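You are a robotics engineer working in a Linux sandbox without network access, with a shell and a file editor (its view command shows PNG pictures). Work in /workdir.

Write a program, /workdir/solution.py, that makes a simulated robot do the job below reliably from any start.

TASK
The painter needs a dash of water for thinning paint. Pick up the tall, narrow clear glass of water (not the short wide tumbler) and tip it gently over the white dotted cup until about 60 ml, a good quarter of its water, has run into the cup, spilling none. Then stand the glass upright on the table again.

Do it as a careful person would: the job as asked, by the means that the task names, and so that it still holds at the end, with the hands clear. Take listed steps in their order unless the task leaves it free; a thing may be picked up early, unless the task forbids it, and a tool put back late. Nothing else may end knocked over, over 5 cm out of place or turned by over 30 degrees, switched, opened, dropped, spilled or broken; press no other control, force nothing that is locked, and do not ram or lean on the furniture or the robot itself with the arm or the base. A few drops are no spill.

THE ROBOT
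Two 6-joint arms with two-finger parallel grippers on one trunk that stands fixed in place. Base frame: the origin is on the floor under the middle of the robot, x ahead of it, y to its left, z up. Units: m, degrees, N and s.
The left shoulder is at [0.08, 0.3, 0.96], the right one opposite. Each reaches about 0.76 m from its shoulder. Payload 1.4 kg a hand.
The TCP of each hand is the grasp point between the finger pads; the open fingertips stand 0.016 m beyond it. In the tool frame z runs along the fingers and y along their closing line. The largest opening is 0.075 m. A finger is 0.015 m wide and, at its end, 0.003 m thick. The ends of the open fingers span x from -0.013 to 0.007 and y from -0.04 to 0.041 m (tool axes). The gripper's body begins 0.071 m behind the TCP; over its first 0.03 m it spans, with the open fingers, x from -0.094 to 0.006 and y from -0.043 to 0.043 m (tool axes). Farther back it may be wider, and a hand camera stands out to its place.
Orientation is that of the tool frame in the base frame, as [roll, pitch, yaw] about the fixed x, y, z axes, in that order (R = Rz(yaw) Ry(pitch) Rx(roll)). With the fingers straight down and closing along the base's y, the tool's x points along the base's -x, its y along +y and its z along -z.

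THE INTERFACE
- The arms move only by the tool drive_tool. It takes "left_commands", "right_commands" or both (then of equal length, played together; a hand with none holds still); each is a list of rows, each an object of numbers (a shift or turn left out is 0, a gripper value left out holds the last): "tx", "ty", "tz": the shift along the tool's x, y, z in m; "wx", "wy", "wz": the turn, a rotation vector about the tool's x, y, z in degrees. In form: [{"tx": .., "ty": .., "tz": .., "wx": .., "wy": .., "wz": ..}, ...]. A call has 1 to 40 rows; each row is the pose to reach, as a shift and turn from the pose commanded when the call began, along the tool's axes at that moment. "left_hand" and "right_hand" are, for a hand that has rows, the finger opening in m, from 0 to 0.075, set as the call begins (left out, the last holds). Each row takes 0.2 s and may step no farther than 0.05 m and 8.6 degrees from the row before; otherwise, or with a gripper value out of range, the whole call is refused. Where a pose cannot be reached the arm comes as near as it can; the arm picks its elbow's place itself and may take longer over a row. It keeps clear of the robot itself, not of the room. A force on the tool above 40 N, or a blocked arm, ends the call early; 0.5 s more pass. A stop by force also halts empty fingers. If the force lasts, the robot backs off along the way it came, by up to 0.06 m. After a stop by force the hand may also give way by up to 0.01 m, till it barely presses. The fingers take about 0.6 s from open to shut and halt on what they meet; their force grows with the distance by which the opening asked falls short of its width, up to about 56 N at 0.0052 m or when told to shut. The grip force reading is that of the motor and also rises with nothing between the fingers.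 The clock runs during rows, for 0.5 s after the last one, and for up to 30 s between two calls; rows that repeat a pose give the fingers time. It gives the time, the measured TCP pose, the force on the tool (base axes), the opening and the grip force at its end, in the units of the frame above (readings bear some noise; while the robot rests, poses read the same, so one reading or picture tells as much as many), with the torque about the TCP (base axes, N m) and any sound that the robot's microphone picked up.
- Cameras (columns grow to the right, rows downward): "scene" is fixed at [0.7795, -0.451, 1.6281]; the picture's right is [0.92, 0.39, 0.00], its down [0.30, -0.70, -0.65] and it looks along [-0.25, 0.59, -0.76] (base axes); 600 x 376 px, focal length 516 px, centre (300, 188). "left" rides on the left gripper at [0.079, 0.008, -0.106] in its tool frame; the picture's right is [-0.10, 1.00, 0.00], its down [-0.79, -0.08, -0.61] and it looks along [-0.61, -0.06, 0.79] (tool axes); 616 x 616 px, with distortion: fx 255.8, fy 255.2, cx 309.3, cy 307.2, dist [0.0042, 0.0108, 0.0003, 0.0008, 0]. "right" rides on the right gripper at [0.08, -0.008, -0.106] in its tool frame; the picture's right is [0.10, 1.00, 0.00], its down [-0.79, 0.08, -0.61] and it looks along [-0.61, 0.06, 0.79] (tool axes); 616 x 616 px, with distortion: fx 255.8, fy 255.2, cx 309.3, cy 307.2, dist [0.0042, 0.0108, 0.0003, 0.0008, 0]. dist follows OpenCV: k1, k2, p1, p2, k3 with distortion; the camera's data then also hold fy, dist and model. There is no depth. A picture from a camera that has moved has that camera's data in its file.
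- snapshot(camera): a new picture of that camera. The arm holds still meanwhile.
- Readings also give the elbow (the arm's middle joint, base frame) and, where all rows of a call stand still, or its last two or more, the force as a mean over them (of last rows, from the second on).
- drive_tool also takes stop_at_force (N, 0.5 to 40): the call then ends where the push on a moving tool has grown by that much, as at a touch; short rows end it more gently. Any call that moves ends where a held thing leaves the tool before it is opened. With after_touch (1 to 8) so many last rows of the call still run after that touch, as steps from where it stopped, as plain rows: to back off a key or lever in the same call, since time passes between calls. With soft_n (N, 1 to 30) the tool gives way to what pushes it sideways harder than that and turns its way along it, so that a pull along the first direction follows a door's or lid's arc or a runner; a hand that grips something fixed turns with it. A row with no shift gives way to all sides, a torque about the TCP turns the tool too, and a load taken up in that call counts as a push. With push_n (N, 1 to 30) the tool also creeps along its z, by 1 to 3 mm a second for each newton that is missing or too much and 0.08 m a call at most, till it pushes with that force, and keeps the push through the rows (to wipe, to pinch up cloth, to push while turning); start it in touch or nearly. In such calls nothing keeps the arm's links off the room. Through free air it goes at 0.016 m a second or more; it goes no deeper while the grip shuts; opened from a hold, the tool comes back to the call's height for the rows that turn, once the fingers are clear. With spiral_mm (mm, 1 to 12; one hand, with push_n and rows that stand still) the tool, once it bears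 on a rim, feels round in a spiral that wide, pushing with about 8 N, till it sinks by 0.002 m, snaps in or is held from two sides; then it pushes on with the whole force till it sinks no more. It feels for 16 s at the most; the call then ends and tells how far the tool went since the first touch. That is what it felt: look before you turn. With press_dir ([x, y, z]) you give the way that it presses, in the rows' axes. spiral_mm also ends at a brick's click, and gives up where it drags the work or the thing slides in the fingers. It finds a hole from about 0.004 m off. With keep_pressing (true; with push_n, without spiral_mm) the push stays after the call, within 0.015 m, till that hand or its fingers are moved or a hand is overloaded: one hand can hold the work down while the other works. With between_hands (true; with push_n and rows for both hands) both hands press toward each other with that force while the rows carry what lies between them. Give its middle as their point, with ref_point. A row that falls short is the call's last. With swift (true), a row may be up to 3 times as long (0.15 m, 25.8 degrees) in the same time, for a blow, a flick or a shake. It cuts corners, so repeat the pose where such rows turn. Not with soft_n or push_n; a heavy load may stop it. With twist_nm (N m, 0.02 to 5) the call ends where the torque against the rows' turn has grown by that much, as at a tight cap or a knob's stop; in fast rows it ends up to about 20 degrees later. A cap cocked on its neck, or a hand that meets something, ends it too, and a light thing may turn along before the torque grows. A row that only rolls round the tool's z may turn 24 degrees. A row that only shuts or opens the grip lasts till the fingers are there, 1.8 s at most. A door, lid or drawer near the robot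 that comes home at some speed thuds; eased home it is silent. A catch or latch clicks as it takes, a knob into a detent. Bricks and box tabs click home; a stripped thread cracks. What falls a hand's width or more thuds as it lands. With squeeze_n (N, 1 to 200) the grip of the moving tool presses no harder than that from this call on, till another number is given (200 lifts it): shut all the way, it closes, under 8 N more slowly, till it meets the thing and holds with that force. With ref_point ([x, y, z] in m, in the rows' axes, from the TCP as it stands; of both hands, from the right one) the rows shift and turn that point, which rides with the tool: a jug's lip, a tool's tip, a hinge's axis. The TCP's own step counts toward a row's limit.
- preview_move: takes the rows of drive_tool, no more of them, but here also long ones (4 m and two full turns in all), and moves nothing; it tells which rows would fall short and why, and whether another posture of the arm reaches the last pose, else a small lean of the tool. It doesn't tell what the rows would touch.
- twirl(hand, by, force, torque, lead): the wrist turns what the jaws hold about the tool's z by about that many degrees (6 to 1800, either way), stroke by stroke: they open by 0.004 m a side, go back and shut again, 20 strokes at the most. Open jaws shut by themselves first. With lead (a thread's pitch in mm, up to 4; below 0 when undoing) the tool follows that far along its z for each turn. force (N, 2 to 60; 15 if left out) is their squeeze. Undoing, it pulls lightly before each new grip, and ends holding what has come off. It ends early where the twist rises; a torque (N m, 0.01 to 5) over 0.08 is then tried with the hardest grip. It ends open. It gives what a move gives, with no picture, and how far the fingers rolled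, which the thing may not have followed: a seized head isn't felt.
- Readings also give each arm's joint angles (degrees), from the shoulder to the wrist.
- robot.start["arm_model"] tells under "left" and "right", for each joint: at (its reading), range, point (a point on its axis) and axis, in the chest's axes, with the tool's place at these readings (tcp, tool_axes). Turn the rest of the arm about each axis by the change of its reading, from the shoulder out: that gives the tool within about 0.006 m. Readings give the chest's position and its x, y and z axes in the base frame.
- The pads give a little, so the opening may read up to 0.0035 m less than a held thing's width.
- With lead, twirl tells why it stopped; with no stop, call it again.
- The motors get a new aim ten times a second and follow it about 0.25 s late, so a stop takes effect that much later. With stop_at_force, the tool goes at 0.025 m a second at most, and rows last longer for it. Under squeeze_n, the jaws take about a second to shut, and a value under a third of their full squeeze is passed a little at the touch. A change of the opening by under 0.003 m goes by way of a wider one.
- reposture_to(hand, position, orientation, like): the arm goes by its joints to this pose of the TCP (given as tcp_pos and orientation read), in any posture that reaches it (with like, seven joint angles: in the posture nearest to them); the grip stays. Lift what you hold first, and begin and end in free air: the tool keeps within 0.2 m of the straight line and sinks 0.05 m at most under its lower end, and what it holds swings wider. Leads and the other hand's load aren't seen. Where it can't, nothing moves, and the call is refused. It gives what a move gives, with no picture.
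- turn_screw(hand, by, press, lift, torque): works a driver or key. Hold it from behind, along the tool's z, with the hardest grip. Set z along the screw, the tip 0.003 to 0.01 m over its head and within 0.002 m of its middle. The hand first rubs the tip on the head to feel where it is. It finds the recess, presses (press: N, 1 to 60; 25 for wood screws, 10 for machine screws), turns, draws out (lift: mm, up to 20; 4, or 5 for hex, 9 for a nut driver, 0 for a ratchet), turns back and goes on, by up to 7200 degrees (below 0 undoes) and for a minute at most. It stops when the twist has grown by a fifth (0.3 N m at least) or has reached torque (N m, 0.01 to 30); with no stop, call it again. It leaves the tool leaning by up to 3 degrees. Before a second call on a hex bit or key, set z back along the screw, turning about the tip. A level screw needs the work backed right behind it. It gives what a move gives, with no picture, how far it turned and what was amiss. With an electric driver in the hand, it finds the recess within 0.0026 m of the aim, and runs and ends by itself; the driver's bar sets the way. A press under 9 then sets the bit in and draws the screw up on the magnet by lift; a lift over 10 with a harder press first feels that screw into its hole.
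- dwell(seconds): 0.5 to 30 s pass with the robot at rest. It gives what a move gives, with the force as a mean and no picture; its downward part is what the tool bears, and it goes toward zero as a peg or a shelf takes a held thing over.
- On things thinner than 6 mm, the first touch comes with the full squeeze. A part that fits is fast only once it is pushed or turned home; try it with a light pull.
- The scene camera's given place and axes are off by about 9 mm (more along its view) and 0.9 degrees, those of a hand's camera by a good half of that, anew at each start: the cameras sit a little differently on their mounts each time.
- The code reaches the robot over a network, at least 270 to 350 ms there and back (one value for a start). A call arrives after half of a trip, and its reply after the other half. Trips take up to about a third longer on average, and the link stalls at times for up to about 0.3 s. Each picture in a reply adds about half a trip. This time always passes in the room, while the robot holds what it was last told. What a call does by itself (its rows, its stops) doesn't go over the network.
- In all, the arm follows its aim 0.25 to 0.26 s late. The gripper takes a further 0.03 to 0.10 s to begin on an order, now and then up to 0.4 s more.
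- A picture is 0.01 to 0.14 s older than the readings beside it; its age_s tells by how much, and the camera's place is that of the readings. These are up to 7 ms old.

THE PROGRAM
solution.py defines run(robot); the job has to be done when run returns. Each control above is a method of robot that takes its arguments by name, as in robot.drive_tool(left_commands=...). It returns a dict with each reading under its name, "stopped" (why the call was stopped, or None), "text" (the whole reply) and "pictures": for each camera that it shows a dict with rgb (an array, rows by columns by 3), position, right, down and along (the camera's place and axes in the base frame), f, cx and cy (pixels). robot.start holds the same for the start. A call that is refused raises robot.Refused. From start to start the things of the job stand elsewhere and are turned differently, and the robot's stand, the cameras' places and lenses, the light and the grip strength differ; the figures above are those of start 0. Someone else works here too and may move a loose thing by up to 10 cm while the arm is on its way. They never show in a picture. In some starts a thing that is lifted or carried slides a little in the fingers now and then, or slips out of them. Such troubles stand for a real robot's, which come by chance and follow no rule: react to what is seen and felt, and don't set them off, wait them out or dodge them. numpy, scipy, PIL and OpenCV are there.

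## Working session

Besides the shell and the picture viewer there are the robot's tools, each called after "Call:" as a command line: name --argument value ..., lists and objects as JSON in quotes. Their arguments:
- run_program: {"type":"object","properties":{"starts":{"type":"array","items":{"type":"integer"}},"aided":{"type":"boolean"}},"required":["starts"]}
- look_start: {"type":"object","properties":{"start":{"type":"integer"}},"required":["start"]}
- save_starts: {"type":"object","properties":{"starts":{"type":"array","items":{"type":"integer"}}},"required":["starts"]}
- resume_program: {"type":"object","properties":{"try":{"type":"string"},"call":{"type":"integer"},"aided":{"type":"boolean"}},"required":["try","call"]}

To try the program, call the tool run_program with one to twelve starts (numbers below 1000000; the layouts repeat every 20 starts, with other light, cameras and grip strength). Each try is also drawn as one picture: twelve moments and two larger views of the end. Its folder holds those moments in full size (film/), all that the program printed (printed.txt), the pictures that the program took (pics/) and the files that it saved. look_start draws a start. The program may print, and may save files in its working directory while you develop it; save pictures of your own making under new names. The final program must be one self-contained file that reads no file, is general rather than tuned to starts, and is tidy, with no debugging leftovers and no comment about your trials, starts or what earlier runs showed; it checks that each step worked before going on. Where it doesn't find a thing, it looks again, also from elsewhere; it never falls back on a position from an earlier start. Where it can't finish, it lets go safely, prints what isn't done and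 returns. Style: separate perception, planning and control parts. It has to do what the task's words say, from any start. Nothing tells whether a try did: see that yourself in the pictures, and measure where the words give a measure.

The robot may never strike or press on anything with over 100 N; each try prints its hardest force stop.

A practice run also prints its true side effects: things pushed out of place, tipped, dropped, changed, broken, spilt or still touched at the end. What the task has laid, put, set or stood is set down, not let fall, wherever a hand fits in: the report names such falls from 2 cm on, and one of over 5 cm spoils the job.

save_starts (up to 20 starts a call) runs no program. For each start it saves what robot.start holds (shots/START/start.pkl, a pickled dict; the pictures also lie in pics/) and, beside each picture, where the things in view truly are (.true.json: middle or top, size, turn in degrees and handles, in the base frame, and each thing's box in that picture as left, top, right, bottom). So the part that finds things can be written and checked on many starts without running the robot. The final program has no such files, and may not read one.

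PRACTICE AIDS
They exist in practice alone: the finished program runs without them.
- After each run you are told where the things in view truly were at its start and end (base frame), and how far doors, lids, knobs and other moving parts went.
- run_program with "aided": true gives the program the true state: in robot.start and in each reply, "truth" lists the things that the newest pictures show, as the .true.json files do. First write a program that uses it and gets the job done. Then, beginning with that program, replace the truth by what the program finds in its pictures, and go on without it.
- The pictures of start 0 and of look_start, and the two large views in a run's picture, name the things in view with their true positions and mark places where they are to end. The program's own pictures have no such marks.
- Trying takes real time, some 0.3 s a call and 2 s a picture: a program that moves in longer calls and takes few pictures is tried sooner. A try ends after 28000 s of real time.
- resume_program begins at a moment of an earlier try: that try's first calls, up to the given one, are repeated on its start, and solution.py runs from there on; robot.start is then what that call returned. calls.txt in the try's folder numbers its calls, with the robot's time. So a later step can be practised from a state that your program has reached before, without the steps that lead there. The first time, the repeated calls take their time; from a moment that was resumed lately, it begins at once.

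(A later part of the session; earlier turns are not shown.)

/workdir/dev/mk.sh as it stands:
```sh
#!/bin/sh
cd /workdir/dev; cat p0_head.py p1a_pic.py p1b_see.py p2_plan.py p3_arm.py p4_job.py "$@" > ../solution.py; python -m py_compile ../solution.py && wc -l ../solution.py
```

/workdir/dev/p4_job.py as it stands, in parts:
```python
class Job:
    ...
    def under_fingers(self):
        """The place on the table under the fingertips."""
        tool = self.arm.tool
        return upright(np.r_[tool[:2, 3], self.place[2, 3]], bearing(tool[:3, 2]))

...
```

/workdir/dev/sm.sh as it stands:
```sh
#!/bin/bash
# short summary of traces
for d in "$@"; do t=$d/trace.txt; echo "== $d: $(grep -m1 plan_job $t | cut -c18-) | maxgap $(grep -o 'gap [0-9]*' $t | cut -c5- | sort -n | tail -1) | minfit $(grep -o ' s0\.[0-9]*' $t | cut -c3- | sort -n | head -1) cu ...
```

Call:
run_program --starts '[47,51,58,40,50,48]' --aided true

```text
start 47: the program crashed; ended at 45 s after 14 calls; force stops 0; side effects: brush jar is still touched; picture: runs/016_start47/film.png
truly, at the start (base frame, m): tall glass middle [0.564, -0.015, 0.835], turned 29.0 degrees; dotted coffee cup middle [0.588, 0.209, 0.798], turned 66.0 degrees; painting table top [0.87, 0.25, 0.76], turned -90.0 degrees; title card middle [0.725, -0.325, 0.762], its own corners [[0.685, -0.263, 0.76], [0.689, -0.39, 0.76], [0.765, -0.387, 0.76], [0.761, -0.26, 0.76]], 100% lying open; eraser middle [0.75, -0.22, 0.766], turned -164.0 degrees; daisy sketch card middle [0.74, -0.135, 0.762], its own corners [[0.691, -0.094, 0.76], [0.684, -0.167, 0.76], [0.789, -0.176, 0.76], [0.795, -0.103, 0.76]], 100% lying open; plum paint marker middle [0.794, 0.313, 0.767], turned -125.0 degrees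; white paint marker middle [0.808, 0.299, 0.768], turned -155.0 degrees; plum marker cap middle [0.813, 0.357, 0.769], turned -126.0 degrees; white marker cap middle [0.825, 0.344, 0.769], turned -155.0 degrees; stained backing sheet middle [0.826, 0.28, 0.76], its own corners [[0.716, 0.385, 0.76], [0.694, 0.205, 0.761], [0.937, 0.175, 0.761], [0.959, 0.356, 0.76]], 100% lying open
truly, at the end (base frame, m): tall glass middle [0.564, -0.015, 0.835], turned 29.0 degrees; dotted coffee cup middle [0.588, 0.209, 0.798], turned 66.0 degrees; daisy sketch card middle [0.74, -0.135, 0.762], its own corners [[0.691, -0.094, 0.76], [0.684, -0.167, 0.76], [0.789, -0.176, 0.76], [0.795, -0.103, 0.76]], 100% lying open; paper test strip middle [0.812, 0.069, 0.761], its own corners [[0.799, 0.148, 0.76], [0.804, -0.01, 0.76], [0.826, -0.009, 0.76], [0.82, 0.148, 0.76]], 100% lying open; eraser middle [0.75, -0.22, 0.766], turned -164.0 degrees; pink paint marker middle [0.856, 0.161, 0.766], turned -110.0 degrees; orange paint marker middle [0.898, 0.056, 0.767], turned -123.0 degrees; gold marker cap middle [0.902, -0.046, 0.768], turned -124.0 degrees; yellow paint marker middle [0.893, 0.106, 0.767], turned -123.0 degrees; title card middle [0.725, -0.325, 0.762], its own corners [[0.685, -0.263, 0.76], [0.689, -0.39, 0.76], [0.765, -0.387, 0.76], [0.761, -0.26, 0.76]], 100% lying open; gold metallic marker middle [0.928, -0.006, 0.767], turned -124.0 degrees; drawing pencil middle [0.84, -0.28, 0.764], turned -78.0 degrees; orange marker cap middle [0.924, 0.097, 0.767], turned -123.0 degrees; red paint marker middle [0.925, 0.125, 0.767], turned -126.0 degrees; white paint marker middle [0.808, 0.299, 0.768], turned -155.0 degrees; yellow marker cap middle [0.92, 0.146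, 0.767], turned -123.0 degrees
Traceback (most recent call last):
  File "solution.py", line 1245, in run
    def run(robot): _run(_Robot(robot))
                    ~~~~^^^^^^^^^^^^^^^
  File "solution.py", line 1174, in run
    job.attempt()
    ~~~~~~~~~~~^^
  File "solution.py", line 1163, in attempt
    self.pick_up()
    ~~~~~~~~~~~~^^
  File "solution.py", line 1206, in g
    _p(name,*[round(x,1) for x in a if isinstance(x,float)]);return f(self,*a,**k)
                                                                    ~^^^^^^^^^^^^^
  File "solution.py", line 1011, in pick_up
    self.check_hold()
    ~~~~~~~~~~~~~~~^^
  File "solution.py", line 1022, in check_hold
    picture, slid = self.sight_grip()
                    ~~~~~~~~~~~~~~~^^
  File "solution.py", line 936, in sight_grip
    glass, seen = self.find_in_hand(picture)
                  ~~~~~~~~~~~~~~~~~^^^^^^^^^
  File "solution.py", line 924, in find_in_hand
    guesses += [(self.under_fingers(), self.LEFT_STANDING)] * stands
               ~~~~~~~~~~~~~~~~~~~~~~~~~~~~~~~~~~~~~~~~~~~~~^~~~~~~~
TypeError: can't multiply sequence by non-int of type 'numpy.bool'

start 51: the program crashed; ended at 44 s after 14 calls; force stops 0; side effects: brush jar is still touched; picture: runs/016_start51/film.png
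truly, at the start (base frame, m): tall glass middle [0.534, -0.072, 0.835], turned -109.0 degrees; dotted coffee cup middle [0.557, 0.076, 0.798], turned 164.0 degrees; painting table top [0.82, 0.2, 0.76], turned -90.0 degrees; title card middle [0.675, -0.375, 0.762], its own corners [[0.635, -0.313, 0.76], [0.639, -0.44, 0.76], [0.715, -0.437, 0.76], [0.711, -0.31, 0.76]], 100% lying open; eraser middle [0.7, -0.27, 0.766], turned -164.0 degrees; daisy sketch card middle [0.69, -0.185, 0.762], its own corners [[0.641, -0.144, 0.76], [0.634, -0.217, 0.76], [0.739, -0.226, 0.76], [0.745, -0.153, 0.76]], 100% lying open; plum paint marker middle [0.744, 0.263, 0.767], turned -125.0 degrees; white paint marker middle [0.758, 0.249, 0.768], turned -155.0 degrees; plum marker cap middle [0.763, 0.307, 0.769], turned -126.0 degrees; ink pad middle [0.71, -0.525, 0.768], turned -90.0 degrees; white marker cap middle [0.775, 0.294, 0.769], turned -155.0 degrees; blank watercolour card middle [0.7, 0.535, 0.761], its own corners [[0.645, 0.568, 0.76], [0.65, 0.495, 0.76], [0.755, 0.502, 0.76], [0.75, 0.576, 0.76]], 100% lying open; stained backing sheet middle [0.776, 0.23, 0.76], its own corners [[0.666, 0.335, 0.76], [0.644, 0.155, 0.761], [0.887, 0.125, 0.761], [0.909, 0.306, 0.76]], 100% lying open; drawing pencil middle [0.79, -0.33, 0.764], turned -78.0 degrees; dark blue marker cap middle [0.792, 0.378, 0.767], turned -37.0 degrees; pink marker cap middle [0.778, 0.161, 0.768], turned 147.0 degrees
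truly, at the end (base frame, m): tall glass middle [0.534, -0.072, 0.835], turned -109.0 degrees; dotted coffee cup middle [0.557, 0.076, 0.798], turned 164.0 degrees; painting table top [0.82, 0.2, 0.76], turned -90.0 degrees; daisy sketch card middle [0.69, -0.185, 0.762], its own corners [[0.641, -0.144, 0.76], [0.634, -0.217, 0.76], [0.739, -0.226, 0.76], [0.745, -0.153, 0.76]], 100% lying open; paper test strip middle [0.762, 0.019, 0.761], its own corners [[0.749, 0.098, 0.76], [0.754, -0.06, 0.76], [0.776, -0.059, 0.76], [0.77, 0.098, 0.76]], 100% lying open; eraser middle [0.7, -0.27, 0.766], turned -164.0 degrees; gold marker cap middle [0.852, -0.096, 0.768], turned -124.0 degrees; orange paint marker middle [0.848, 0.006, 0.767], turned -123.0 degrees; pink paint marker middle [0.806, 0.111, 0.766], turned -110.0 degrees; yellow paint marker middle [0.843, 0.056, 0.767], turned -123.0 degrees; pink marker cap middle [0.778, 0.161, 0.768], turned 147.0 degrees; gold metallic marker middle [0.878, -0.056, 0.767], turned -124.0 degrees; drawing pencil middle [0.79, -0.33, 0.764], turned -78.0 degrees; orange marker cap middle [0.874, 0.047, 0.767], turned -123.0 degrees; red paint marker middle [0.875, 0.075, 0.767], turned -126.0 degrees; yellow marker cap middle [0.87, 0.096, 0.767], turned -123.0 degrees
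Traceback (most recent call last):
  File "solution.py", line 1245, in run
    def run(robot): _run(_Robot(robot))
                    ~~~~^^^^^^^^^^^^^^^
  File "solution.py", line 1174, in run
    job.attempt()
    ~~~~~~~~~~~^^
  File "solution.py", line 1163, in attempt
    self.pick_up()
    ~~~~~~~~~~~~^^
  File "solution.py", line 1206, in g
    _p(name,*[round(x,1) for x in a if isinstance(x,float)]);return f(self,*a,**k)
                                                                    ~^^^^^^^^^^^^^
  File "solution.py", line 1011, in pick_up
    self.check_hold()
    ~~~~~~~~~~~~~~~^^
  File "solution.py", line 1022, in check_hold
    picture, slid = self.sight_grip()
                    ~~~~~~~~~~~~~~~^^
  File "solution.py", line 936, in sight_grip
    glass, seen = self.find_in_hand(picture)
                  ~~~~~~~~~~~~~~~~~^^^^^^^^^
  File "solution.py", line 924, in find_in_hand
    guesses += [(self.under_fingers(), self.LEFT_STANDING)] * stands
               ~~~~~~~~~~~~~~~~~~~~~~~~~~~~~~~~~~~~~~~~~~~~~^~~~~~~~
TypeError: can't multiply sequence by non-int of type 'numpy.bool'

start 58: the program crashed; ended at 41 s after 14 calls; force stops 0; side effects: brush jar is still touched; picture: runs/016_start58/film.png
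truly, at the start (base frame, m): tall glass middle [0.747, 0.027, 0.835], turned -158.0 degrees; dotted coffee cup middle [0.596, 0.25, 0.798], turned -66.0 degrees; painting table top [0.87, 0.25, 0.76], turned -90.0 degrees; title card middle [0.725, -0.325, 0.762], its own corners [[0.685, -0.263, 0.76], [0.689, -0.39, 0.76], [0.765, -0.387, 0.76], [0.761, -0.26, 0.76]], 100% lying open; eraser middle [0.75, -0.22, 0.766], turned -164.0 degrees; daisy sketch card middle [0.74, -0.135, 0.762], its own corners [[0.691, -0.094, 0.76], [0.684, -0.167, 0.76], [0.789, -0.176, 0.76], [0.795, -0.103, 0.76]], 100% lying open; ink pad middle [0.76, -0.475, 0.768], turned -90.0 degrees; plum paint marker middle [0.794, 0.313, 0.767], turned -125.0 degrees; white paint marker middle [0.808, 0.299, 0.768], turned -155.0 degrees; plum marker cap middle [0.813, 0.357, 0.769], turned -126.0 degrees; white marker cap middle [0.825, 0.344, 0.769], turned -155.0 degrees; stained backing sheet middle [0.826, 0.28, 0.76], its own corners [[0.716, 0.385, 0.76], [0.694, 0.205, 0.761], [0.937, 0.175, 0.761], [0.959, 0.356, 0.76]], 100% lying open
truly, at the end (base frame, m): tall glass middle [0.747, 0.027, 0.835], turned -157.0 degrees; dotted coffee cup middle [0.596, 0.25, 0.798], turned -66.0 degrees; painting table top [0.87, 0.25, 0.76], turned -90.0 degrees; paper test strip middle [0.812, 0.069, 0.761], its own corners [[0.799, 0.148, 0.76], [0.804, -0.01, 0.76], [0.826, -0.009, 0.76], [0.82, 0.148, 0.76]], 100% lying open; orange paint marker middle [0.898, 0.056, 0.767], turned -123.0 degrees; yellow paint marker middle [0.893, 0.106, 0.767], turned -123.0 degrees; daisy sketch card middle [0.74, -0.135, 0.762], its own corners [[0.691, -0.094, 0.76], [0.684, -0.167, 0.76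], [0.789, -0.176, 0.76], [0.795, -0.103, 0.76]], 100% lying open; pink paint marker middle [0.856, 0.161, 0.766], turned -110.0 degrees; gold marker cap middle [0.902, -0.046, 0.768], turned -124.0 degrees; gold metallic marker middle [0.928, -0.006, 0.767], turned -124.0 degrees; orange marker cap middle [0.924, 0.097, 0.767], turned -123.0 degrees; red paint marker middle [0.925, 0.125, 0.767], turned -126.0 degrees; pink marker cap middle [0.828, 0.211, 0.768], turned 147.0 degrees; yellow marker cap middle [0.92, 0.146, 0.767], turned -123.0 degrees; green paint marker middle [0.969, 0.111, 0.767], turned -106.0 degrees; eraser middle [0.75, -0.22, 0.766], turned -164.0 degrees
Traceback (most recent call last):
  File "solution.py", line 1245, in run
    def run(robot): _run(_Robot(robot))
                    ~~~~^^^^^^^^^^^^^^^
  File "solution.py", line 1174, in run
    job.attempt()
    ~~~~~~~~~~~^^
  File "solution.py", line 1163, in attempt
    self.pick_up()
    ~~~~~~~~~~~~^^
  File "solution.py", line 1206, in g
    _p(name,*[round(x,1) for x in a if isinstance(x,float)]);return f(self,*a,**k)
                                                                    ~^^^^^^^^^^^^^
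  File "solution.py", line 1011, in pick_up
    self.check_hold()
    ~~~~~~~~~~~~~~~^^
  File "solution.py", line 1022, in check_hold
    picture, slid = self.sight_grip()
                    ~~~~~~~~~~~~~~~^^
  File "solution.py", line 936, in sight_grip
    glass, seen = self.find_in_hand(picture)
                  ~~~~~~~~~~~~~~~~~^^^^^^^^^
  File "solution.py", line 924, in find_in_hand
    guesses += [(self.under_fingers(), self.LEFT_STANDING)] * stands
               ~~~~~~~~~~~~~~~~~~~~~~~~~~~~~~~~~~~~~~~~~~~~~^~~~~~~~
TypeError: can't multiply sequence by non-int of type 'numpy.bool'

start 40: the program crashed; ended at 48 s after 16 calls; force stops 0; side effects: brush jar is still touched; picture: runs/016_start40/film.png
truly, at the start (base frame, m): tall glass middle [0.728, -0.018, 0.835], turned -131.0 degrees; dotted coffee cup middle [0.614, 0.138, 0.798], turned -88.0 degrees; painting table top [0.87, 0.2, 0.76], turned -90.0 degrees; title card middle [0.725, -0.375, 0.762], its own corners [[0.685, -0.313, 0.76], [0.689, -0.44, 0.76], [0.765, -0.437, 0.76], [0.761, -0.31, 0.76]], 100% lying open; eraser middle [0.75, -0.27, 0.766], turned -164.0 degrees; daisy sketch card middle [0.74, -0.185, 0.762], its own corners [[0.691, -0.144, 0.76], [0.684, -0.217, 0.76], [0.789, -0.226, 0.76], [0.795, -0.153, 0.76]], 100% lying open; plum paint marker middle [0.794, 0.263, 0.767], turned -125.0 degrees; ink pad middle [0.76, -0.525, 0.768], turned -90.0 degrees; white paint marker middle [0.808, 0.249, 0.768], turned -155.0 degrees; plum marker cap middle [0.813, 0.307, 0.769], turned -126.0 degrees; blank watercolour card middle [0.75, 0.535, 0.761], its own corners [[0.695, 0.568, 0.76], [0.7, 0.495, 0.76], [0.805, 0.502, 0.76], [0.8, 0.576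, 0.76]], 100% lying open
truly, at the end (base frame, m): tall glass middle [0.728, -0.018, 0.835], turned -131.0 degrees; dotted coffee cup middle [0.614, 0.138, 0.798], turned -88.0 degrees; paper test strip middle [0.812, 0.019, 0.761], its own corners [[0.799, 0.098, 0.76], [0.804, -0.06, 0.76], [0.826, -0.059, 0.76], [0.82, 0.098, 0.76]], 100% lying open; orange paint marker middle [0.898, 0.006, 0.767], turned -123.0 degrees; daisy sketch card middle [0.74, -0.185, 0.762], its own corners [[0.691, -0.144, 0.76], [0.684, -0.217, 0.76], [0.789, -0.226, 0.76], [0.795, -0.153, 0.76]], 100% lying open; pink paint marker middle [0.856, 0.111, 0.766], turned -110.0 degrees; gold marker cap middle [0.902, -0.096, 0.768], turned -124.0 degrees; pink marker cap middle [0.828, 0.161, 0.768], turned 147.0 degrees; gold metallic marker middle [0.928, -0.056, 0.767], turned -124.0 degrees; eraser middle [0.75, -0.27, 0.766], turned -164.0 degrees; sky blue paint marker middle [0.992, 0.043, 0.767], turned -111.0 degrees; stained backing sheet middle [0.826, 0.23, 0.76], its own corners [[0.716, 0.335, 0.76], [0.694, 0.155, 0.761], [0.937, 0.125, 0.761], [0.959, 0.306, 0.76]], 100% lying open; white paint marker middle [0.808, 0.249, 0.768], turned -155.0 degrees; white gel pen middle [1.013, -0.023, 0.766], turned -152.0 degrees; slate grey paint marker middle [1.005, 0.035, 0.767], turned -112.0 degrees; plum paint marker middle [0.794, 0.263, 0.767], turned -125.0 degrees
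Traceback (most recent call last):
  File "solution.py", line 1245, in run
    def run(robot): _run(_Robot(robot))
                    ~~~~^^^^^^^^^^^^^^^
  File "solution.py", line 1174, in run
    job.attempt()
    ~~~~~~~~~~~^^
  File "solution.py", line 1163, in attempt
    self.pick_up()
    ~~~~~~~~~~~~^^
  File "solution.py", line 1206, in g
    _p(name,*[round(x,1) for x in a if isinstance(x,float)]);return f(self,*a,**k)
                                                                    ~^^^^^^^^^^^^^
  File "solution.py", line 1011, in pick_up
    self.check_hold()
    ~~~~~~~~~~~~~~~^^
  File "solution.py", line 1022, in check_hold
    picture, slid = self.sight_grip()
                    ~~~~~~~~~~~~~~~^^
  File "solution.py", line 936, in sight_grip
    glass, seen = self.find_in_hand(picture)
                  ~~~~~~~~~~~~~~~~~^^^^^^^^^
  File "solution.py", line 924, in find_in_hand
    guesses += [(self.under_fingers(), self.LEFT_STANDING)] * stands
               ~~~~~~~~~~~~~~~~~~~~~~~~~~~~~~~~~~~~~~~~~~~~~^~~~~~~~
TypeError: can't multiply sequence by non-int of type 'numpy.bool'

start 50: the program crashed; ended at 53 s after 18 calls; force stops 0; side effects: brush jar is still touched; picture: runs/016_start50/film.png
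truly, at the start (base frame, m): tall glass middle [0.684, -0.052, 0.835], turned 49.0 degrees; dotted coffee cup middle [0.656, 0.16, 0.798], turned 124.0 degrees; painting table top [0.87, 0.2, 0.76], turned -90.0 degrees; title card middle [0.725, -0.375, 0.762], its own corners [[0.685, -0.313, 0.76], [0.689, -0.44, 0.76], [0.765, -0.437, 0.76], [0.761, -0.31, 0.76]], 100% lying open; eraser middle [0.75, -0.27, 0.766], turned -164.0 degrees; daisy sketch card middle [0.74, -0.185, 0.762], its own corners [[0.691, -0.144, 0.76], [0.684, -0.217, 0.76], [0.789, -0.226, 0.76], [0.795, -0.153, 0.76]], 100% lying open; plum paint marker middle [0.794, 0.263, 0.767], turned -125.0 degrees; ink pad middle [0.76, -0.525, 0.768], turned -90.0 degrees; white paint marker middle [0.808, 0.249, 0.768], turned -155.0 degrees; blank watercolour card middle [0.75, 0.535, 0.761], its own corners [[0.695, 0.568, 0.76], [0.7, 0.495, 0.76], [0.805, 0.502, 0.76], [0.8, 0.576, 0.76]], 100% lying open
truly, at the end (base frame, m): tall glass middle [0.684, -0.052, 0.835], turned 49.0 degrees; dotted coffee cup middle [0.656, 0.16, 0.798], turned 124.0 degrees; painting table top [0.87, 0.2, 0.76], turned -90.0 degrees; daisy sketch card middle [0.74, -0.185, 0.762], its own corners [[0.691, -0.144, 0.76], [0.684, -0.217, 0.76], [0.789, -0.226, 0.76], [0.795, -0.153, 0.76]], 100% lying open; paper test strip middle [0.812, 0.019, 0.761], its own corners [[0.799, 0.098, 0.76], [0.804, -0.06, 0.76], [0.826, -0.059, 0.76], [0.82, 0.098, 0.76]], 100% lying open; orange paint marker middle [0.898, 0.006, 0.767], turned -123.0 degrees; gold marker cap middle [0.902, -0.096, 0.768], turned -124.0 degrees; yellow paint marker middle [0.893, 0.056, 0.767], turned -123.0 degrees; eraser middle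 [0.75, -0.27, 0.766], turned -164.0 degrees; pink paint marker middle [0.856, 0.111, 0.766], turned -110.0 degrees; gold metallic marker middle [0.928, -0.056, 0.767], turned -124.0 degrees; pink marker cap middle [0.828, 0.161, 0.768], turned 147.0 degrees; orange marker cap middle [0.924, 0.047, 0.767], turned -123.0 degrees; red paint marker middle [0.925, 0.075, 0.767], turned -126.0 degrees; yellow marker cap middle [0.92, 0.096, 0.767], turned -123.0 degrees; green paint marker middle [0.969, 0.061, 0.767], turned -106.0 degrees
Traceback (most recent call last):
  File "solution.py", line 1245, in run
    def run(robot): _run(_Robot(robot))
                    ~~~~^^^^^^^^^^^^^^^
  File "solution.py", line 1174, in run
    job.attempt()
    ~~~~~~~~~~~^^
  File "solution.py", line 1163, in attempt
    self.pick_up()
    ~~~~~~~~~~~~^^
  File "solution.py", line 1206, in g
    _p(name,*[round(x,1) for x in a if isinstance(x,float)]);return f(self,*a,**k)
                                                                    ~^^^^^^^^^^^^^
  File "solution.py", line 1011, in pick_up
    self.check_hold()
    ~~~~~~~~~~~~~~~^^
  File "solution.py", line 1022, in check_hold
    picture, slid = self.sight_grip()
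                    ~~~~~~~~~~~~~~~^^
  File "solution.py", line 936, in sight_grip
    glass, seen = self.find_in_hand(picture)
                  ~~~~~~~~~~~~~~~~~^^^^^^^^^
  File "solution.py", line 924, in find_in_hand
    guesses += [(self.under_fingers(), self.LEFT_STANDING)] * stands
               ~~~~~~~~~~~~~~~~~~~~~~~~~~~~~~~~~~~~~~~~~~~~~^~~~~~~~
TypeError: can't multiply sequence by non-int of type 'numpy.bool'

start 48: the program crashed; ended at 43 s after 14 calls; force stops 0; side effects: brush jar is still touched; picture: runs/016_start48/film.png
truly, at the start (base frame, m): tall glass middle [0.708, 0.026, 0.835], turned 103.0 degrees; dotted coffee cup middle [0.58, 0.212, 0.798], turned -142.0 degrees; painting table top [0.82, 0.25, 0.76], turned -90.0 degrees; title card middle [0.675, -0.325, 0.762], its own corners [[0.635, -0.263, 0.76], [0.639, -0.39, 0.76], [0.715, -0.387, 0.76], [0.711, -0.26, 0.76]], 100% lying open; eraser middle [0.7, -0.22, 0.766], turned -164.0 degrees; daisy sketch card middle [0.69, -0.135, 0.762], its own corners [[0.641, -0.094, 0.76], [0.634, -0.167, 0.76], [0.739, -0.176, 0.76], [0.745, -0.103, 0.76]], 100% lying open; plum paint marker middle [0.744, 0.313, 0.767], turned -125.0 degrees; ink pad middle [0.71, -0.475, 0.768], turned -90.0 degrees; white paint marker middle [0.758, 0.299, 0.768], turned -155.0 degrees; plum marker cap middle [0.763, 0.357, 0.769], turned -126.0 degrees; white marker cap middle [0.775, 0.344, 0.769], turned -155.0 degrees; stained backing sheet middle [0.776, 0.28, 0.76], its own corners [[0.666, 0.385, 0.76], [0.644, 0.205, 0.761], [0.887, 0.175, 0.761], [0.909, 0.356, 0.76]], 100% lying open; pink marker cap middle [0.778, 0.211, 0.768], turned 147.0 degrees; drawing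 pencil middle [0.79, -0.28, 0.764], turned -78.0 degrees; dark blue marker cap middle [0.792, 0.428, 0.767], turned -37.0 degrees; blank watercolour card middle [0.7, 0.585, 0.761], its own corners [[0.645, 0.618, 0.76], [0.65, 0.545, 0.76], [0.755, 0.552, 0.76], [0.75, 0.626, 0.76]], 100% lying open
truly, at the end (base frame, m): tall glass middle [0.708, 0.026, 0.835], turned 103.0 degrees; dotted coffee cup middle [0.58, 0.212, 0.798], turned -142.0 degrees; paper test strip middle [0.762, 0.069, 0.761], its own corners [[0.749, 0.148, 0.76], [0.754, -0.01, 0.76], [0.776, -0.009, 0.76], [0.77, 0.148, 0.76]], 100% lying open; orange paint marker middle [0.848, 0.056, 0.767], turned -123.0 degrees; yellow paint marker middle [0.843, 0.106, 0.767], turned -123.0 degrees; gold marker cap middle [0.852, -0.046, 0.768], turned -124.0 degrees; pink paint marker middle [0.806, 0.161, 0.766], turned -110.0 degrees; daisy sketch card middle [0.69, -0.135, 0.762], its own corners [[0.641, -0.094, 0.76], [0.634, -0.167, 0.76], [0.739, -0.176, 0.76], [0.745, -0.103, 0.76]], 100% lying open; gold metallic marker middle [0.878, -0.006, 0.767], turned -124.0 degrees; orange marker cap middle [0.874, 0.097, 0.767], turned -123.0 degrees; red paint marker middle [0.875, 0.125, 0.767], turned -126.0 degrees; yellow marker cap middle [0.87, 0.146, 0.767], turned -123.0 degrees; green paint marker middle [0.919, 0.111, 0.767], turned -106.0 degrees; sky blue paint marker middle [0.942, 0.093, 0.767], turned -111.0 degrees; red marker cap middle [0.902, 0.165, 0.767], turned -126.0 degrees; white gel pen middle [0.963, 0.027, 0.766], turned -152.0 degrees
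Traceback (most recent call last):
  File "solution.py", line 1245, in run
    def run(robot): _run(_Robot(robot))
                    ~~~~^^^^^^^^^^^^^^^
  File "solution.py", line 1174, in run
    job.attempt()
    ~~~~~~~~~~~^^
  File "solution.py", line 1163, in attempt
    self.pick_up()
    ~~~~~~~~~~~~^^
  File "solution.py", line 1206, in g
    _p(name,*[round(x,1) for x in a if isinstance(x,float)]);return f(self,*a,**k)
                                                                    ~^^^^^^^^^^^^^
  File "solution.py", line 1011, in pick_up
    self.check_hold()
    ~~~~~~~~~~~~~~~^^
  File "solution.py", line 1022, in check_hold
    picture, slid = self.sight_grip()
                    ~~~~~~~~~~~~~~~^^
  File "solution.py", line 936, in sight_grip
    glass, seen = self.find_in_hand(picture)
                  ~~~~~~~~~~~~~~~~~^^^^^^^^^
  File "solution.py", line 924, in find_in_hand
    guesses += [(self.under_fingers(), self.LEFT_STANDING)] * stands
               ~~~~~~~~~~~~~~~~~~~~~~~~~~~~~~~~~~~~~~~~~~~~~^~~~~~~~
TypeError: can't multiply sequence by non-int of type 'numpy.bool'
```

```bash
cd /workdir; python - <<'E'
p='/workdir/dev/p4_job.py';s=open(p).read()
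s=s.replace("""        guesses += [(self.under_fingers(), self.LEFT_STANDING)] * stands
""","""        if stands:
            guesses.append((self.under_fingers(), self.LEFT_STANDING))
""")
open(p,'w').write(s)
E
dev/mk.sh dev_trace.py; python -c "import solution"; rm -rf trace.txt runs/016_*
```

```text
1251 ../solution.py
```

Call:
run_program --starts '[47]' --aided true

```text
start 47: the program ran to its end; ended at 126 s after 35 calls; force stops 0; side effects: none; picture: runs/017_start47/film.png
truly, at the start (base frame, m): tall glass middle [0.564, -0.015, 0.835], turned 29.0 degrees; dotted coffee cup middle [0.588, 0.209, 0.798], turned 66.0 degrees; painting table top [0.87, 0.25, 0.76], turned -90.0 degrees; title card middle [0.725, -0.325, 0.762], its own corners [[0.685, -0.263, 0.76], [0.689, -0.39, 0.76], [0.765, -0.387, 0.76], [0.761, -0.26, 0.76]], 100% lying open; eraser middle [0.75, -0.22, 0.766], turned -164.0 degrees; daisy sketch card middle [0.74, -0.135, 0.762], its own corners [[0.691, -0.094, 0.76], [0.684, -0.167, 0.76], [0.789, -0.176, 0.76], [0.795, -0.103, 0.76]], 100% lying open; plum paint marker middle [0.794, 0.313, 0.767], turned -125.0 degrees; white paint marker middle [0.808, 0.299, 0.768], turned -155.0 degrees; plum marker cap middle [0.813, 0.357, 0.769], turned -126.0 degrees; white marker cap middle [0.825, 0.344, 0.769], turned -155.0 degrees; stained backing sheet middle [0.826, 0.28, 0.76], its own corners [[0.716, 0.385, 0.76], [0.694, 0.205, 0.761], [0.937, 0.175, 0.761], [0.959, 0.356, 0.76]], 100% lying open
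truly, at the end (base frame, m): tall glass middle [0.564, -0.016, 0.835], turned 23.0 degrees; dotted coffee cup middle [0.588, 0.209, 0.798], turned 66.0 degrees; daisy sketch card middle [0.74, -0.135, 0.762], its own corners [[0.691, -0.094, 0.76], [0.684, -0.167, 0.76], [0.789, -0.176, 0.76], [0.795, -0.103, 0.76]], 100% lying open; paper test strip middle [0.812, 0.069, 0.761], its own corners [[0.799, 0.148, 0.76], [0.804, -0.01, 0.76], [0.826, -0.009, 0.76], [0.82, 0.148, 0.76]], 100% lying open; eraser middle [0.75, -0.22, 0.766], turned -164.0 degrees
About 58 ml have left the glass.
```

```bash
cd /workdir; ls runs | tail -4; dev/sm.sh runs/017_*; sed -n '/^pick_up/,$p' runs/017_start47/trace.txt | grep -v -E "find_cup|scene" | cut -c1-150
```

```text
015_start51
015_start52
015_start53
017_start47
== runs/017_start47:  left h0.082 yaw -33 cost 2.6 | maxgap 49 | minfit 0.47 cup 0.47:13,4,-4 0.55:-6,-2,1 | levels 96.2 96.3 96.5 75.0 75.1 75.2 
POUR 81 -75 0.056 q [15, 30, 118, -35, 88, 56] PRINT About 58 ml have left the glass. 
pick_up
  pic 6 left off 0,0,0,-5,-1,5 tall 564,-15,835 0 dott 588,209,798 0
    fit_glass 0.55 s0.55 d -1,0,0 lean [ 0.  -0.3] tilt 0.3 foot 567,-15,767
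    water_level 0.64 96.2
  move 9 t 48.2 W 5.0 gap 47 err 1,0,-2 dq -1,4,-1,-5,-1,0 w 0.0616   
  pic 7 left off 0,0,0,-5,-1,5 tall 565,-16,861 0 dott 588,209,798 0
    fit_glass 0.59 s0.59 d 0,0,0 lean [-0.3 -0. ] tilt 0.4 foot 569,-15,795
    water_level 0.56 96.3
take_aim
carry_to
  move 10 t 59.5 W 5.0 gap 40 err -1,0,-1 dq 1,0,3,-5,1,-3 w 0.0616   
  pic 9 left off 0,0,0,-5,-1,5 tall 549,82,866 1 dott 588,209,798 0
    fit_glass 0.52 s0.52 d 0,0,0 lean [-0.4  0.1] tilt 0.6 foot 553,81,796
    water_level 0.58 96.5
tilt_to 35.0
  move 12 t 71.0 W 5.0 gap 49 err 0,-1,-3 dq 0,5,-2,1,-2,0 w 0.0616  TILT want 35.0 est 35.0 true 35 
  pic 11 left off 0,0,0,-5,-1,5 tall 551,87,879 35 dott 588,209,798 0
    fit_glass 0.53 s0.53 d 0,0,0 lean [-0.2  0. ] tilt 35.0 foot 547,45,824
    fit_cup 0.47 d 13,4,-4
tilt_to 52.0
  move 7 t 79.0 W 5.0 gap 45 err 0,0,4 dq 0,-5,2,0,-1,2 w 0.0608  TILT want 52.0 est 52.3 true 51 
  pic 12 left off 0,0,0,-5,-1,5 tall 567,110,889 51 dott 588,209,798 0
    fit_glass 0.46 s0.47 d -2,0,0 lean [-0.9 -0. ] tilt 52.0 foot 561,54,849
    fit_cup 0.55 d -6,-2,1
tip
POUR 81 -75 0.056 q [15, 30, 118, -35, 88, 56]
  move 27 t 90.7 W 4.4 gap 42 err -1,0,-1 dq 0,-1,-2,8,1,-3 w 0.0604  TILT want 52.0 est 40.9 true 40 
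tilt_to 0.0
  move 14 t 95.0 W 4.4 gap 34 err 0,1,1 dq -1,-2,2,-3,-1,0 w 0.0604   
  pic 13 left off 0,0,0,-5,-1,5 tall 557,85,863 3 dott 588,209,798 0
    fit_glass 0.53 s0.54 d 0,0,-1 lean [-2.5 -0. ] tilt 2.6 foot 564,84,794
    water_level 0.61 75.0
put_down
lower
tilt_to 0.0
carry_to
  move 10 t 102.7 W 4.4 gap 41 err 0,-1,2 dq 0,-1,-1,-2,-3,2 w 0.0604   
  pic 14 left off 0,0,0,-5,-1,5 tall 564,-17,865 0 dott 588,209,798 0
    fit_glass 0.58 s0.58 d 0,0,0 lean [ 0.2 -0.2] tilt 0.1 foot 568,-17,799
    water_level 0.69 75.1
  move 12 t 110.6 W 0.0 gap 8 err 0,0,1 dq 0,0,1,-3,-1,-1 w 0.0604   
  pic 15 left off 0,0,0,-5,-1,5 tall 564,-16,835 0 dott 588,209,798 0
    fit_glass 0.60 s0.60 d 0,0,0 lean [-0.2 -0. ] tilt 0.4 foot 569,-16,766
    water_level 0.69 75.2
let_go
  move 9 t 120.0 W 0.0 gap 5 err 0,-1,1 dq 1,-1,0,0,1,1 w 0.0744   
  pic 16 left off 0,0,0,-5,-1,5 tall 564,-16,835 0 dott 588,209,798 0
    fit_glass 0.55 s0.55 d -2,-4,0 lean [ 0.9 -0.2] tilt 0.9 foot 564,-17,766
back_away
  move 6 t 125.5 W 0.0 gap 7 err -1,2,0 dq -1,-3,2,3,1,-1 w 0.0744   
PRINT About 58 ml have left the glass.
```

Call:
run_program --starts '[51,58,40,50,48]' --aided true

```text
start 51: the program ran to its end; ended at 126 s after 37 calls; force stops 0; side effects: none; picture: runs/018_start51/film.png
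truly, at the start (base frame, m): tall glass middle [0.534, -0.072, 0.835], turned -109.0 degrees; dotted coffee cup middle [0.557, 0.076, 0.798], turned 164.0 degrees; painting table top [0.82, 0.2, 0.76], turned -90.0 degrees; title card middle [0.675, -0.375, 0.762], its own corners [[0.635, -0.313, 0.76], [0.639, -0.44, 0.76], [0.715, -0.437, 0.76], [0.711, -0.31, 0.76]], 100% lying open; eraser middle [0.7, -0.27, 0.766], turned -164.0 degrees; daisy sketch card middle [0.69, -0.185, 0.762], its own corners [[0.641, -0.144, 0.76], [0.634, -0.217, 0.76], [0.739, -0.226, 0.76], [0.745, -0.153, 0.76]], 100% lying open; plum paint marker middle [0.744, 0.263, 0.767], turned -125.0 degrees; white paint marker middle [0.758, 0.249, 0.768], turned -155.0 degrees; plum marker cap middle [0.763, 0.307, 0.769], turned -126.0 degrees; ink pad middle [0.71, -0.525, 0.768], turned -90.0 degrees; white marker cap middle [0.775, 0.294, 0.769], turned -155.0 degrees; blank watercolour card middle [0.7, 0.535, 0.761], its own corners [[0.645, 0.568, 0.76], [0.65, 0.495, 0.76], [0.755, 0.502, 0.76], [0.75, 0.576, 0.76]], 100% lying open; stained backing sheet middle [0.776, 0.23, 0.76], its own corners [[0.666, 0.335, 0.76], [0.644, 0.155, 0.761], [0.887, 0.125, 0.761], [0.909, 0.306, 0.76]], 100% lying open; drawing pencil middle [0.79, -0.33, 0.764], turned -78.0 degrees; dark blue marker cap middle [0.792, 0.378, 0.767], turned -37.0 degrees; pink marker cap middle [0.778, 0.161, 0.768], turned 147.0 degrees
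truly, at the end (base frame, m): tall glass middle [0.535, -0.072, 0.835], turned -110.0 degrees; dotted coffee cup middle [0.557, 0.076, 0.798], turned 164.0 degrees; painting table top [0.82, 0.2, 0.76], turned -90.0 degrees; daisy sketch card middle [0.69, -0.185, 0.762], its own corners [[0.641, -0.144, 0.76], [0.634, -0.217, 0.76], [0.739, -0.226, 0.76], [0.745, -0.153, 0.76]], 100% lying open; eraser middle [0.7, -0.27, 0.766], turned -164.0 degrees; drawing pencil middle [0.79, -0.33, 0.764], turned -78.0 degrees; paper test strip middle [0.762, 0.019, 0.761], its own corners [[0.749, 0.098, 0.76], [0.754, -0.06, 0.76], [0.776, -0.059, 0.76], [0.77, 0.098, 0.76]], 100% lying open
About 63 ml have left the glass.

start 58: the program ran to its end; ended at 121 s after 35 calls; force stops 0; side effects: none; picture: runs/018_start58/film.png
truly, at the start (base frame, m): tall glass middle [0.747, 0.027, 0.835], turned -158.0 degrees; dotted coffee cup middle [0.596, 0.25, 0.798], turned -66.0 degrees; painting table top [0.87, 0.25, 0.76], turned -90.0 degrees; title card middle [0.725, -0.325, 0.762], its own corners [[0.685, -0.263, 0.76], [0.689, -0.39, 0.76], [0.765, -0.387, 0.76], [0.761, -0.26, 0.76]], 100% lying open; eraser middle [0.75, -0.22, 0.766], turned -164.0 degrees; daisy sketch card middle [0.74, -0.135, 0.762], its own corners [[0.691, -0.094, 0.76], [0.684, -0.167, 0.76], [0.789, -0.176, 0.76], [0.795, -0.103, 0.76]], 100% lying open; ink pad middle [0.76, -0.475, 0.768], turned -90.0 degrees; plum paint marker middle [0.794, 0.313, 0.767], turned -125.0 degrees; white paint marker middle [0.808, 0.299, 0.768], turned -155.0 degrees; plum marker cap middle [0.813, 0.357, 0.769], turned -126.0 degrees; white marker cap middle [0.825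, 0.344, 0.769], turned -155.0 degrees; stained backing sheet middle [0.826, 0.28, 0.76], its own corners [[0.716, 0.385, 0.76], [0.694, 0.205, 0.761], [0.937, 0.175, 0.761], [0.959, 0.356, 0.76]], 100% lying open
truly, at the end (base frame, m): tall glass middle [0.746, 0.024, 0.835], turned -157.0 degrees; dotted coffee cup middle [0.596, 0.25, 0.798], turned -66.0 degrees; painting table top [0.87, 0.25, 0.76], turned -90.0 degrees; paper test strip middle [0.812, 0.069, 0.761], its own corners [[0.799, 0.148, 0.76], [0.804, -0.01, 0.76], [0.826, -0.009, 0.76], [0.82, 0.148, 0.76]], 100% lying open; daisy sketch card middle [0.74, -0.135, 0.762], its own corners [[0.691, -0.094, 0.76], [0.684, -0.167, 0.76], [0.789, -0.176, 0.76], [0.795, -0.103, 0.76]], 100% lying open; pink marker cap middle [0.828, 0.211, 0.768], turned 147.0 degrees; pink paint marker middle [0.856, 0.161, 0.766], turned -110.0 degrees; yellow paint marker middle [0.893, 0.106, 0.767], turned -123.0 degrees; orange paint marker middle [0.898, 0.056, 0.767], turned -123.0 degrees; white paint marker middle [0.808, 0.299, 0.768], turned -155.0 degrees; plum paint marker middle [0.794, 0.313, 0.767], turned -125.0 degrees; stained backing sheet middle [0.826, 0.28, 0.76], its own corners [[0.716, 0.385, 0.76], [0.694, 0.205, 0.761], [0.937, 0.175, 0.761], [0.959, 0.356, 0.76]], 100% lying open; red paint marker middle [0.925, 0.125, 0.767], turned -126.0 degrees; gold marker cap middle [0.902, -0.046, 0.768], turned -124.0 degrees; orange marker cap middle [0.924, 0.097, 0.767], turned -123.0 degrees; yellow marker cap middle [0.92, 0.146, 0.767], turned -123.0 degrees
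About 57 ml have left the glass.

start 40: the program ran to its end; ended at 120 s after 35 calls; force stops 0; side effects: none; picture: runs/018_start40/film.png
truly, at the start (base frame, m): tall glass middle [0.728, -0.018, 0.835], turned -131.0 degrees; dotted coffee cup middle [0.614, 0.138, 0.798], turned -88.0 degrees; painting table top [0.87, 0.2, 0.76], turned -90.0 degrees; title card middle [0.725, -0.375, 0.762], its own corners [[0.685, -0.313, 0.76], [0.689, -0.44, 0.76], [0.765, -0.437, 0.76], [0.761, -0.31, 0.76]], 100% lying open; eraser middle [0.75, -0.27, 0.766], turned -164.0 degrees; daisy sketch card middle [0.74, -0.185, 0.762], its own corners [[0.691, -0.144, 0.76], [0.684, -0.217, 0.76], [0.789, -0.226, 0.76], [0.795, -0.153, 0.76]], 100% lying open; plum paint marker middle [0.794, 0.263, 0.767], turned -125.0 degrees; ink pad middle [0.76, -0.525, 0.768], turned -90.0 degrees; white paint marker middle [0.808, 0.249, 0.768], turned -155.0 degrees; plum marker cap middle [0.813, 0.307, 0.769], turned -126.0 degrees; blank watercolour card middle [0.75, 0.535, 0.761], its own corners [[0.695, 0.568, 0.76], [0.7, 0.495, 0.76], [0.805, 0.502, 0.76], [0.8, 0.576, 0.76]], 100% lying open
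truly, at the end (base frame, m): tall glass middle [0.725, -0.016, 0.835], turned -131.0 degrees; dotted coffee cup middle [0.614, 0.138, 0.798], turned -88.0 degrees; painting table top [0.87, 0.2, 0.76], turned -90.0 degrees; daisy sketch card middle [0.74, -0.185, 0.762], its own corners [[0.691, -0.144, 0.76], [0.684, -0.217, 0.76], [0.789, -0.226, 0.76], [0.795, -0.153, 0.76]], 100% lying open; paper test strip middle [0.812, 0.019, 0.761], its own corners [[0.799, 0.098, 0.76], [0.804, -0.06, 0.76], [0.826, -0.059, 0.76], [0.82, 0.098, 0.76]], 100% lying open; eraser middle [0.75, -0.27, 0.766], turned -164.0 degrees; gold marker cap middle [0.902, -0.096, 0.768], turned -124.0 degrees; orange paint marker middle [0.898, 0.006, 0.767], turned -123.0 degrees; pink paint marker middle [0.856, 0.111, 0.766], turned -110.0 degrees; title card middle [0.725, -0.375, 0.762], its own corners [[0.685, -0.313, 0.76], [0.689, -0.44, 0.76], [0.765, -0.437, 0.76], [0.761, -0.31, 0.76]], 100% lying open; pink marker cap middle [0.828, 0.161, 0.768], turned 147.0 degrees; gold metallic marker middle [0.928, -0.056, 0.767], turned -124.0 degrees; drawing pencil middle [0.84, -0.33, 0.764], turned -78.0 degrees; white paint marker middle [0.808, 0.249, 0.768], turned -155.0 degrees; plum paint marker middle [0.794, 0.263, 0.767], turned -125.0 degrees; stained backing sheet middle [0.826, 0.23, 0.76], its own corners [[0.716, 0.335, 0.76], [0.694, 0.155, 0.761], [0.937, 0.125, 0.761], [0.959, 0.306, 0.76]], 100% lying open
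About 61 ml have left the glass.

start 50: the program ran to its end; ended at 800 s after 240 calls; force stops 0; side effects: none; picture: runs/018_start50/film.png
truly, at the start (base frame, m): tall glass middle [0.684, -0.052, 0.835], turned 49.0 degrees; dotted coffee cup middle [0.656, 0.16, 0.798], turned 124.0 degrees; painting table top [0.87, 0.2, 0.76], turned -90.0 degrees; title card middle [0.725, -0.375, 0.762], its own corners [[0.685, -0.313, 0.76], [0.689, -0.44, 0.76], [0.765, -0.437, 0.76], [0.761, -0.31, 0.76]], 100% lying open; eraser middle [0.75, -0.27, 0.766], turned -164.0 degrees; daisy sketch card middle [0.74, -0.185, 0.762], its own corners [[0.691, -0.144, 0.76], [0.684, -0.217, 0.76], [0.789, -0.226, 0.76], [0.795, -0.153, 0.76]], 100% lying open; plum paint marker middle [0.794, 0.263, 0.767], turned -125.0 degrees; ink pad middle [0.76, -0.525, 0.768], turned -90.0 degrees; white paint marker middle [0.808, 0.249, 0.768], turned -155.0 degrees; blank watercolour card middle [0.75, 0.535, 0.761], its own corners [[0.695, 0.568, 0.76], [0.7, 0.495, 0.76], [0.805, 0.502, 0.76], [0.8, 0.576, 0.76]], 100% lying open
truly, at the end (base frame, m): tall glass middle [0.611, -0.005, 0.835], turned 48.0 degrees; dotted coffee cup middle [0.65, 0.162, 0.798], turned 109.0 degrees; painting table top [0.87, 0.2, 0.76], turned -90.0 degrees; paper test strip middle [0.812, 0.019, 0.761], its own corners [[0.799, 0.098, 0.76], [0.804, -0.06, 0.76], [0.826, -0.059, 0.76], [0.82, 0.098, 0.76]], 100% lying open; pink marker cap middle [0.828, 0.161, 0.768], turned 147.0 degrees; plum paint marker middle [0.794, 0.263, 0.767], turned -125.0 degrees; daisy sketch card middle [0.74, -0.185, 0.762], its own corners [[0.691, -0.144, 0.76],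 [0.684, -0.217, 0.76], [0.789, -0.226, 0.76], [0.795, -0.153, 0.76]], 100% lying open; white paint marker middle [0.808, 0.249, 0.768], turned -155.0 degrees; pink paint marker middle [0.856, 0.111, 0.766], turned -110.0 degrees; stained backing sheet middle [0.826, 0.23, 0.76], its own corners [[0.716, 0.335, 0.76], [0.694, 0.155, 0.761], [0.937, 0.125, 0.761], [0.959, 0.306, 0.76]], 100% lying open; yellow paint marker middle [0.893, 0.056, 0.767], turned -123.0 degrees; orange paint marker middle [0.898, 0.006, 0.767], turned -123.0 degrees
Trouble: the cup did not get its water.
Trouble: the cup did not get its water.
Trouble: the left arm cannot reach where it has to go.
Trouble: the cup did not get its water.
Trouble: the glass has slid in the fingers.
About 58 ml have left the glass.

start 48: the program ran to its end; ended at 121 s after 35 calls; force stops 0; side effects: none; picture: runs/018_start48/film.png
truly, at the start (base frame, m): tall glass middle [0.708, 0.026, 0.835], turned 103.0 degrees; dotted coffee cup middle [0.58, 0.212, 0.798], turned -142.0 degrees; painting table top [0.82, 0.25, 0.76], turned -90.0 degrees; title card middle [0.675, -0.325, 0.762], its own corners [[0.635, -0.263, 0.76], [0.639, -0.39, 0.76], [0.715, -0.387, 0.76], [0.711, -0.26, 0.76]], 100% lying open; eraser middle [0.7, -0.22, 0.766], turned -164.0 degrees; daisy sketch card middle [0.69, -0.135, 0.762], its own corners [[0.641, -0.094, 0.76], [0.634, -0.167, 0.76], [0.739, -0.176, 0.76], [0.745, -0.103, 0.76]], 100% lying open; plum paint marker middle [0.744, 0.313, 0.767], turned -125.0 degrees; ink pad middle [0.71, -0.475, 0.768], turned -90.0 degrees; white paint marker middle [0.758, 0.299, 0.768], turned -155.0 degrees; plum marker cap middle [0.763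, 0.357, 0.769], turned -126.0 degrees; white marker cap middle [0.775, 0.344, 0.769], turned -155.0 degrees; stained backing sheet middle [0.776, 0.28, 0.76], its own corners [[0.666, 0.385, 0.76], [0.644, 0.205, 0.761], [0.887, 0.175, 0.761], [0.909, 0.356, 0.76]], 100% lying open; pink marker cap middle [0.778, 0.211, 0.768], turned 147.0 degrees; drawing pencil middle [0.79, -0.28, 0.764], turned -78.0 degrees; dark blue marker cap middle [0.792, 0.428, 0.767], turned -37.0 degrees; blank watercolour card middle [0.7, 0.585, 0.761], its own corners [[0.645, 0.618, 0.76], [0.65, 0.545, 0.76], [0.755, 0.552, 0.76], [0.75, 0.626, 0.76]], 100% lying open
truly, at the end (base frame, m): tall glass middle [0.708, 0.025, 0.835], turned 102.0 degrees; dotted coffee cup middle [0.58, 0.212, 0.798], turned -142.0 degrees; painting table top [0.82, 0.25, 0.76], turned -90.0 degrees; paper test strip middle [0.762, 0.069, 0.761], its own corners [[0.749, 0.148, 0.76], [0.754, -0.01, 0.76], [0.776, -0.009, 0.76], [0.77, 0.148, 0.76]], 100% lying open; daisy sketch card middle [0.69, -0.135, 0.762], its own corners [[0.641, -0.094, 0.76], [0.634, -0.167, 0.76], [0.739, -0.176, 0.76], [0.745, -0.103, 0.76]], 100% lying open; pink paint marker middle [0.806, 0.161, 0.766], turned -110.0 degrees; pink marker cap middle [0.778, 0.211, 0.768], turned 147.0 degrees; yellow paint marker middle [0.843, 0.106, 0.767], turned -123.0 degrees; orange paint marker middle [0.848, 0.056, 0.767], turned -123.0 degrees; white paint marker middle [0.758, 0.299, 0.768], turned -155.0 degrees; plum paint marker middle [0.744, 0.313, 0.767], turned -125.0 degrees; gold marker cap middle [0.852, -0.046, 0.768], turned -124.0 degrees; stained backing sheet middle [0.776, 0.28, 0.76], its own corners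 [[0.666, 0.385, 0.76], [0.644, 0.205, 0.761], [0.887, 0.175, 0.761], [0.909, 0.356, 0.76]], 100% lying open; red paint marker middle [0.875, 0.125, 0.767], turned -126.0 degrees; orange marker cap middle [0.874, 0.097, 0.767], turned -123.0 degrees; eraser middle [0.7, -0.22, 0.766], turned -164.0 degrees
About 60 ml have left the glass.
```

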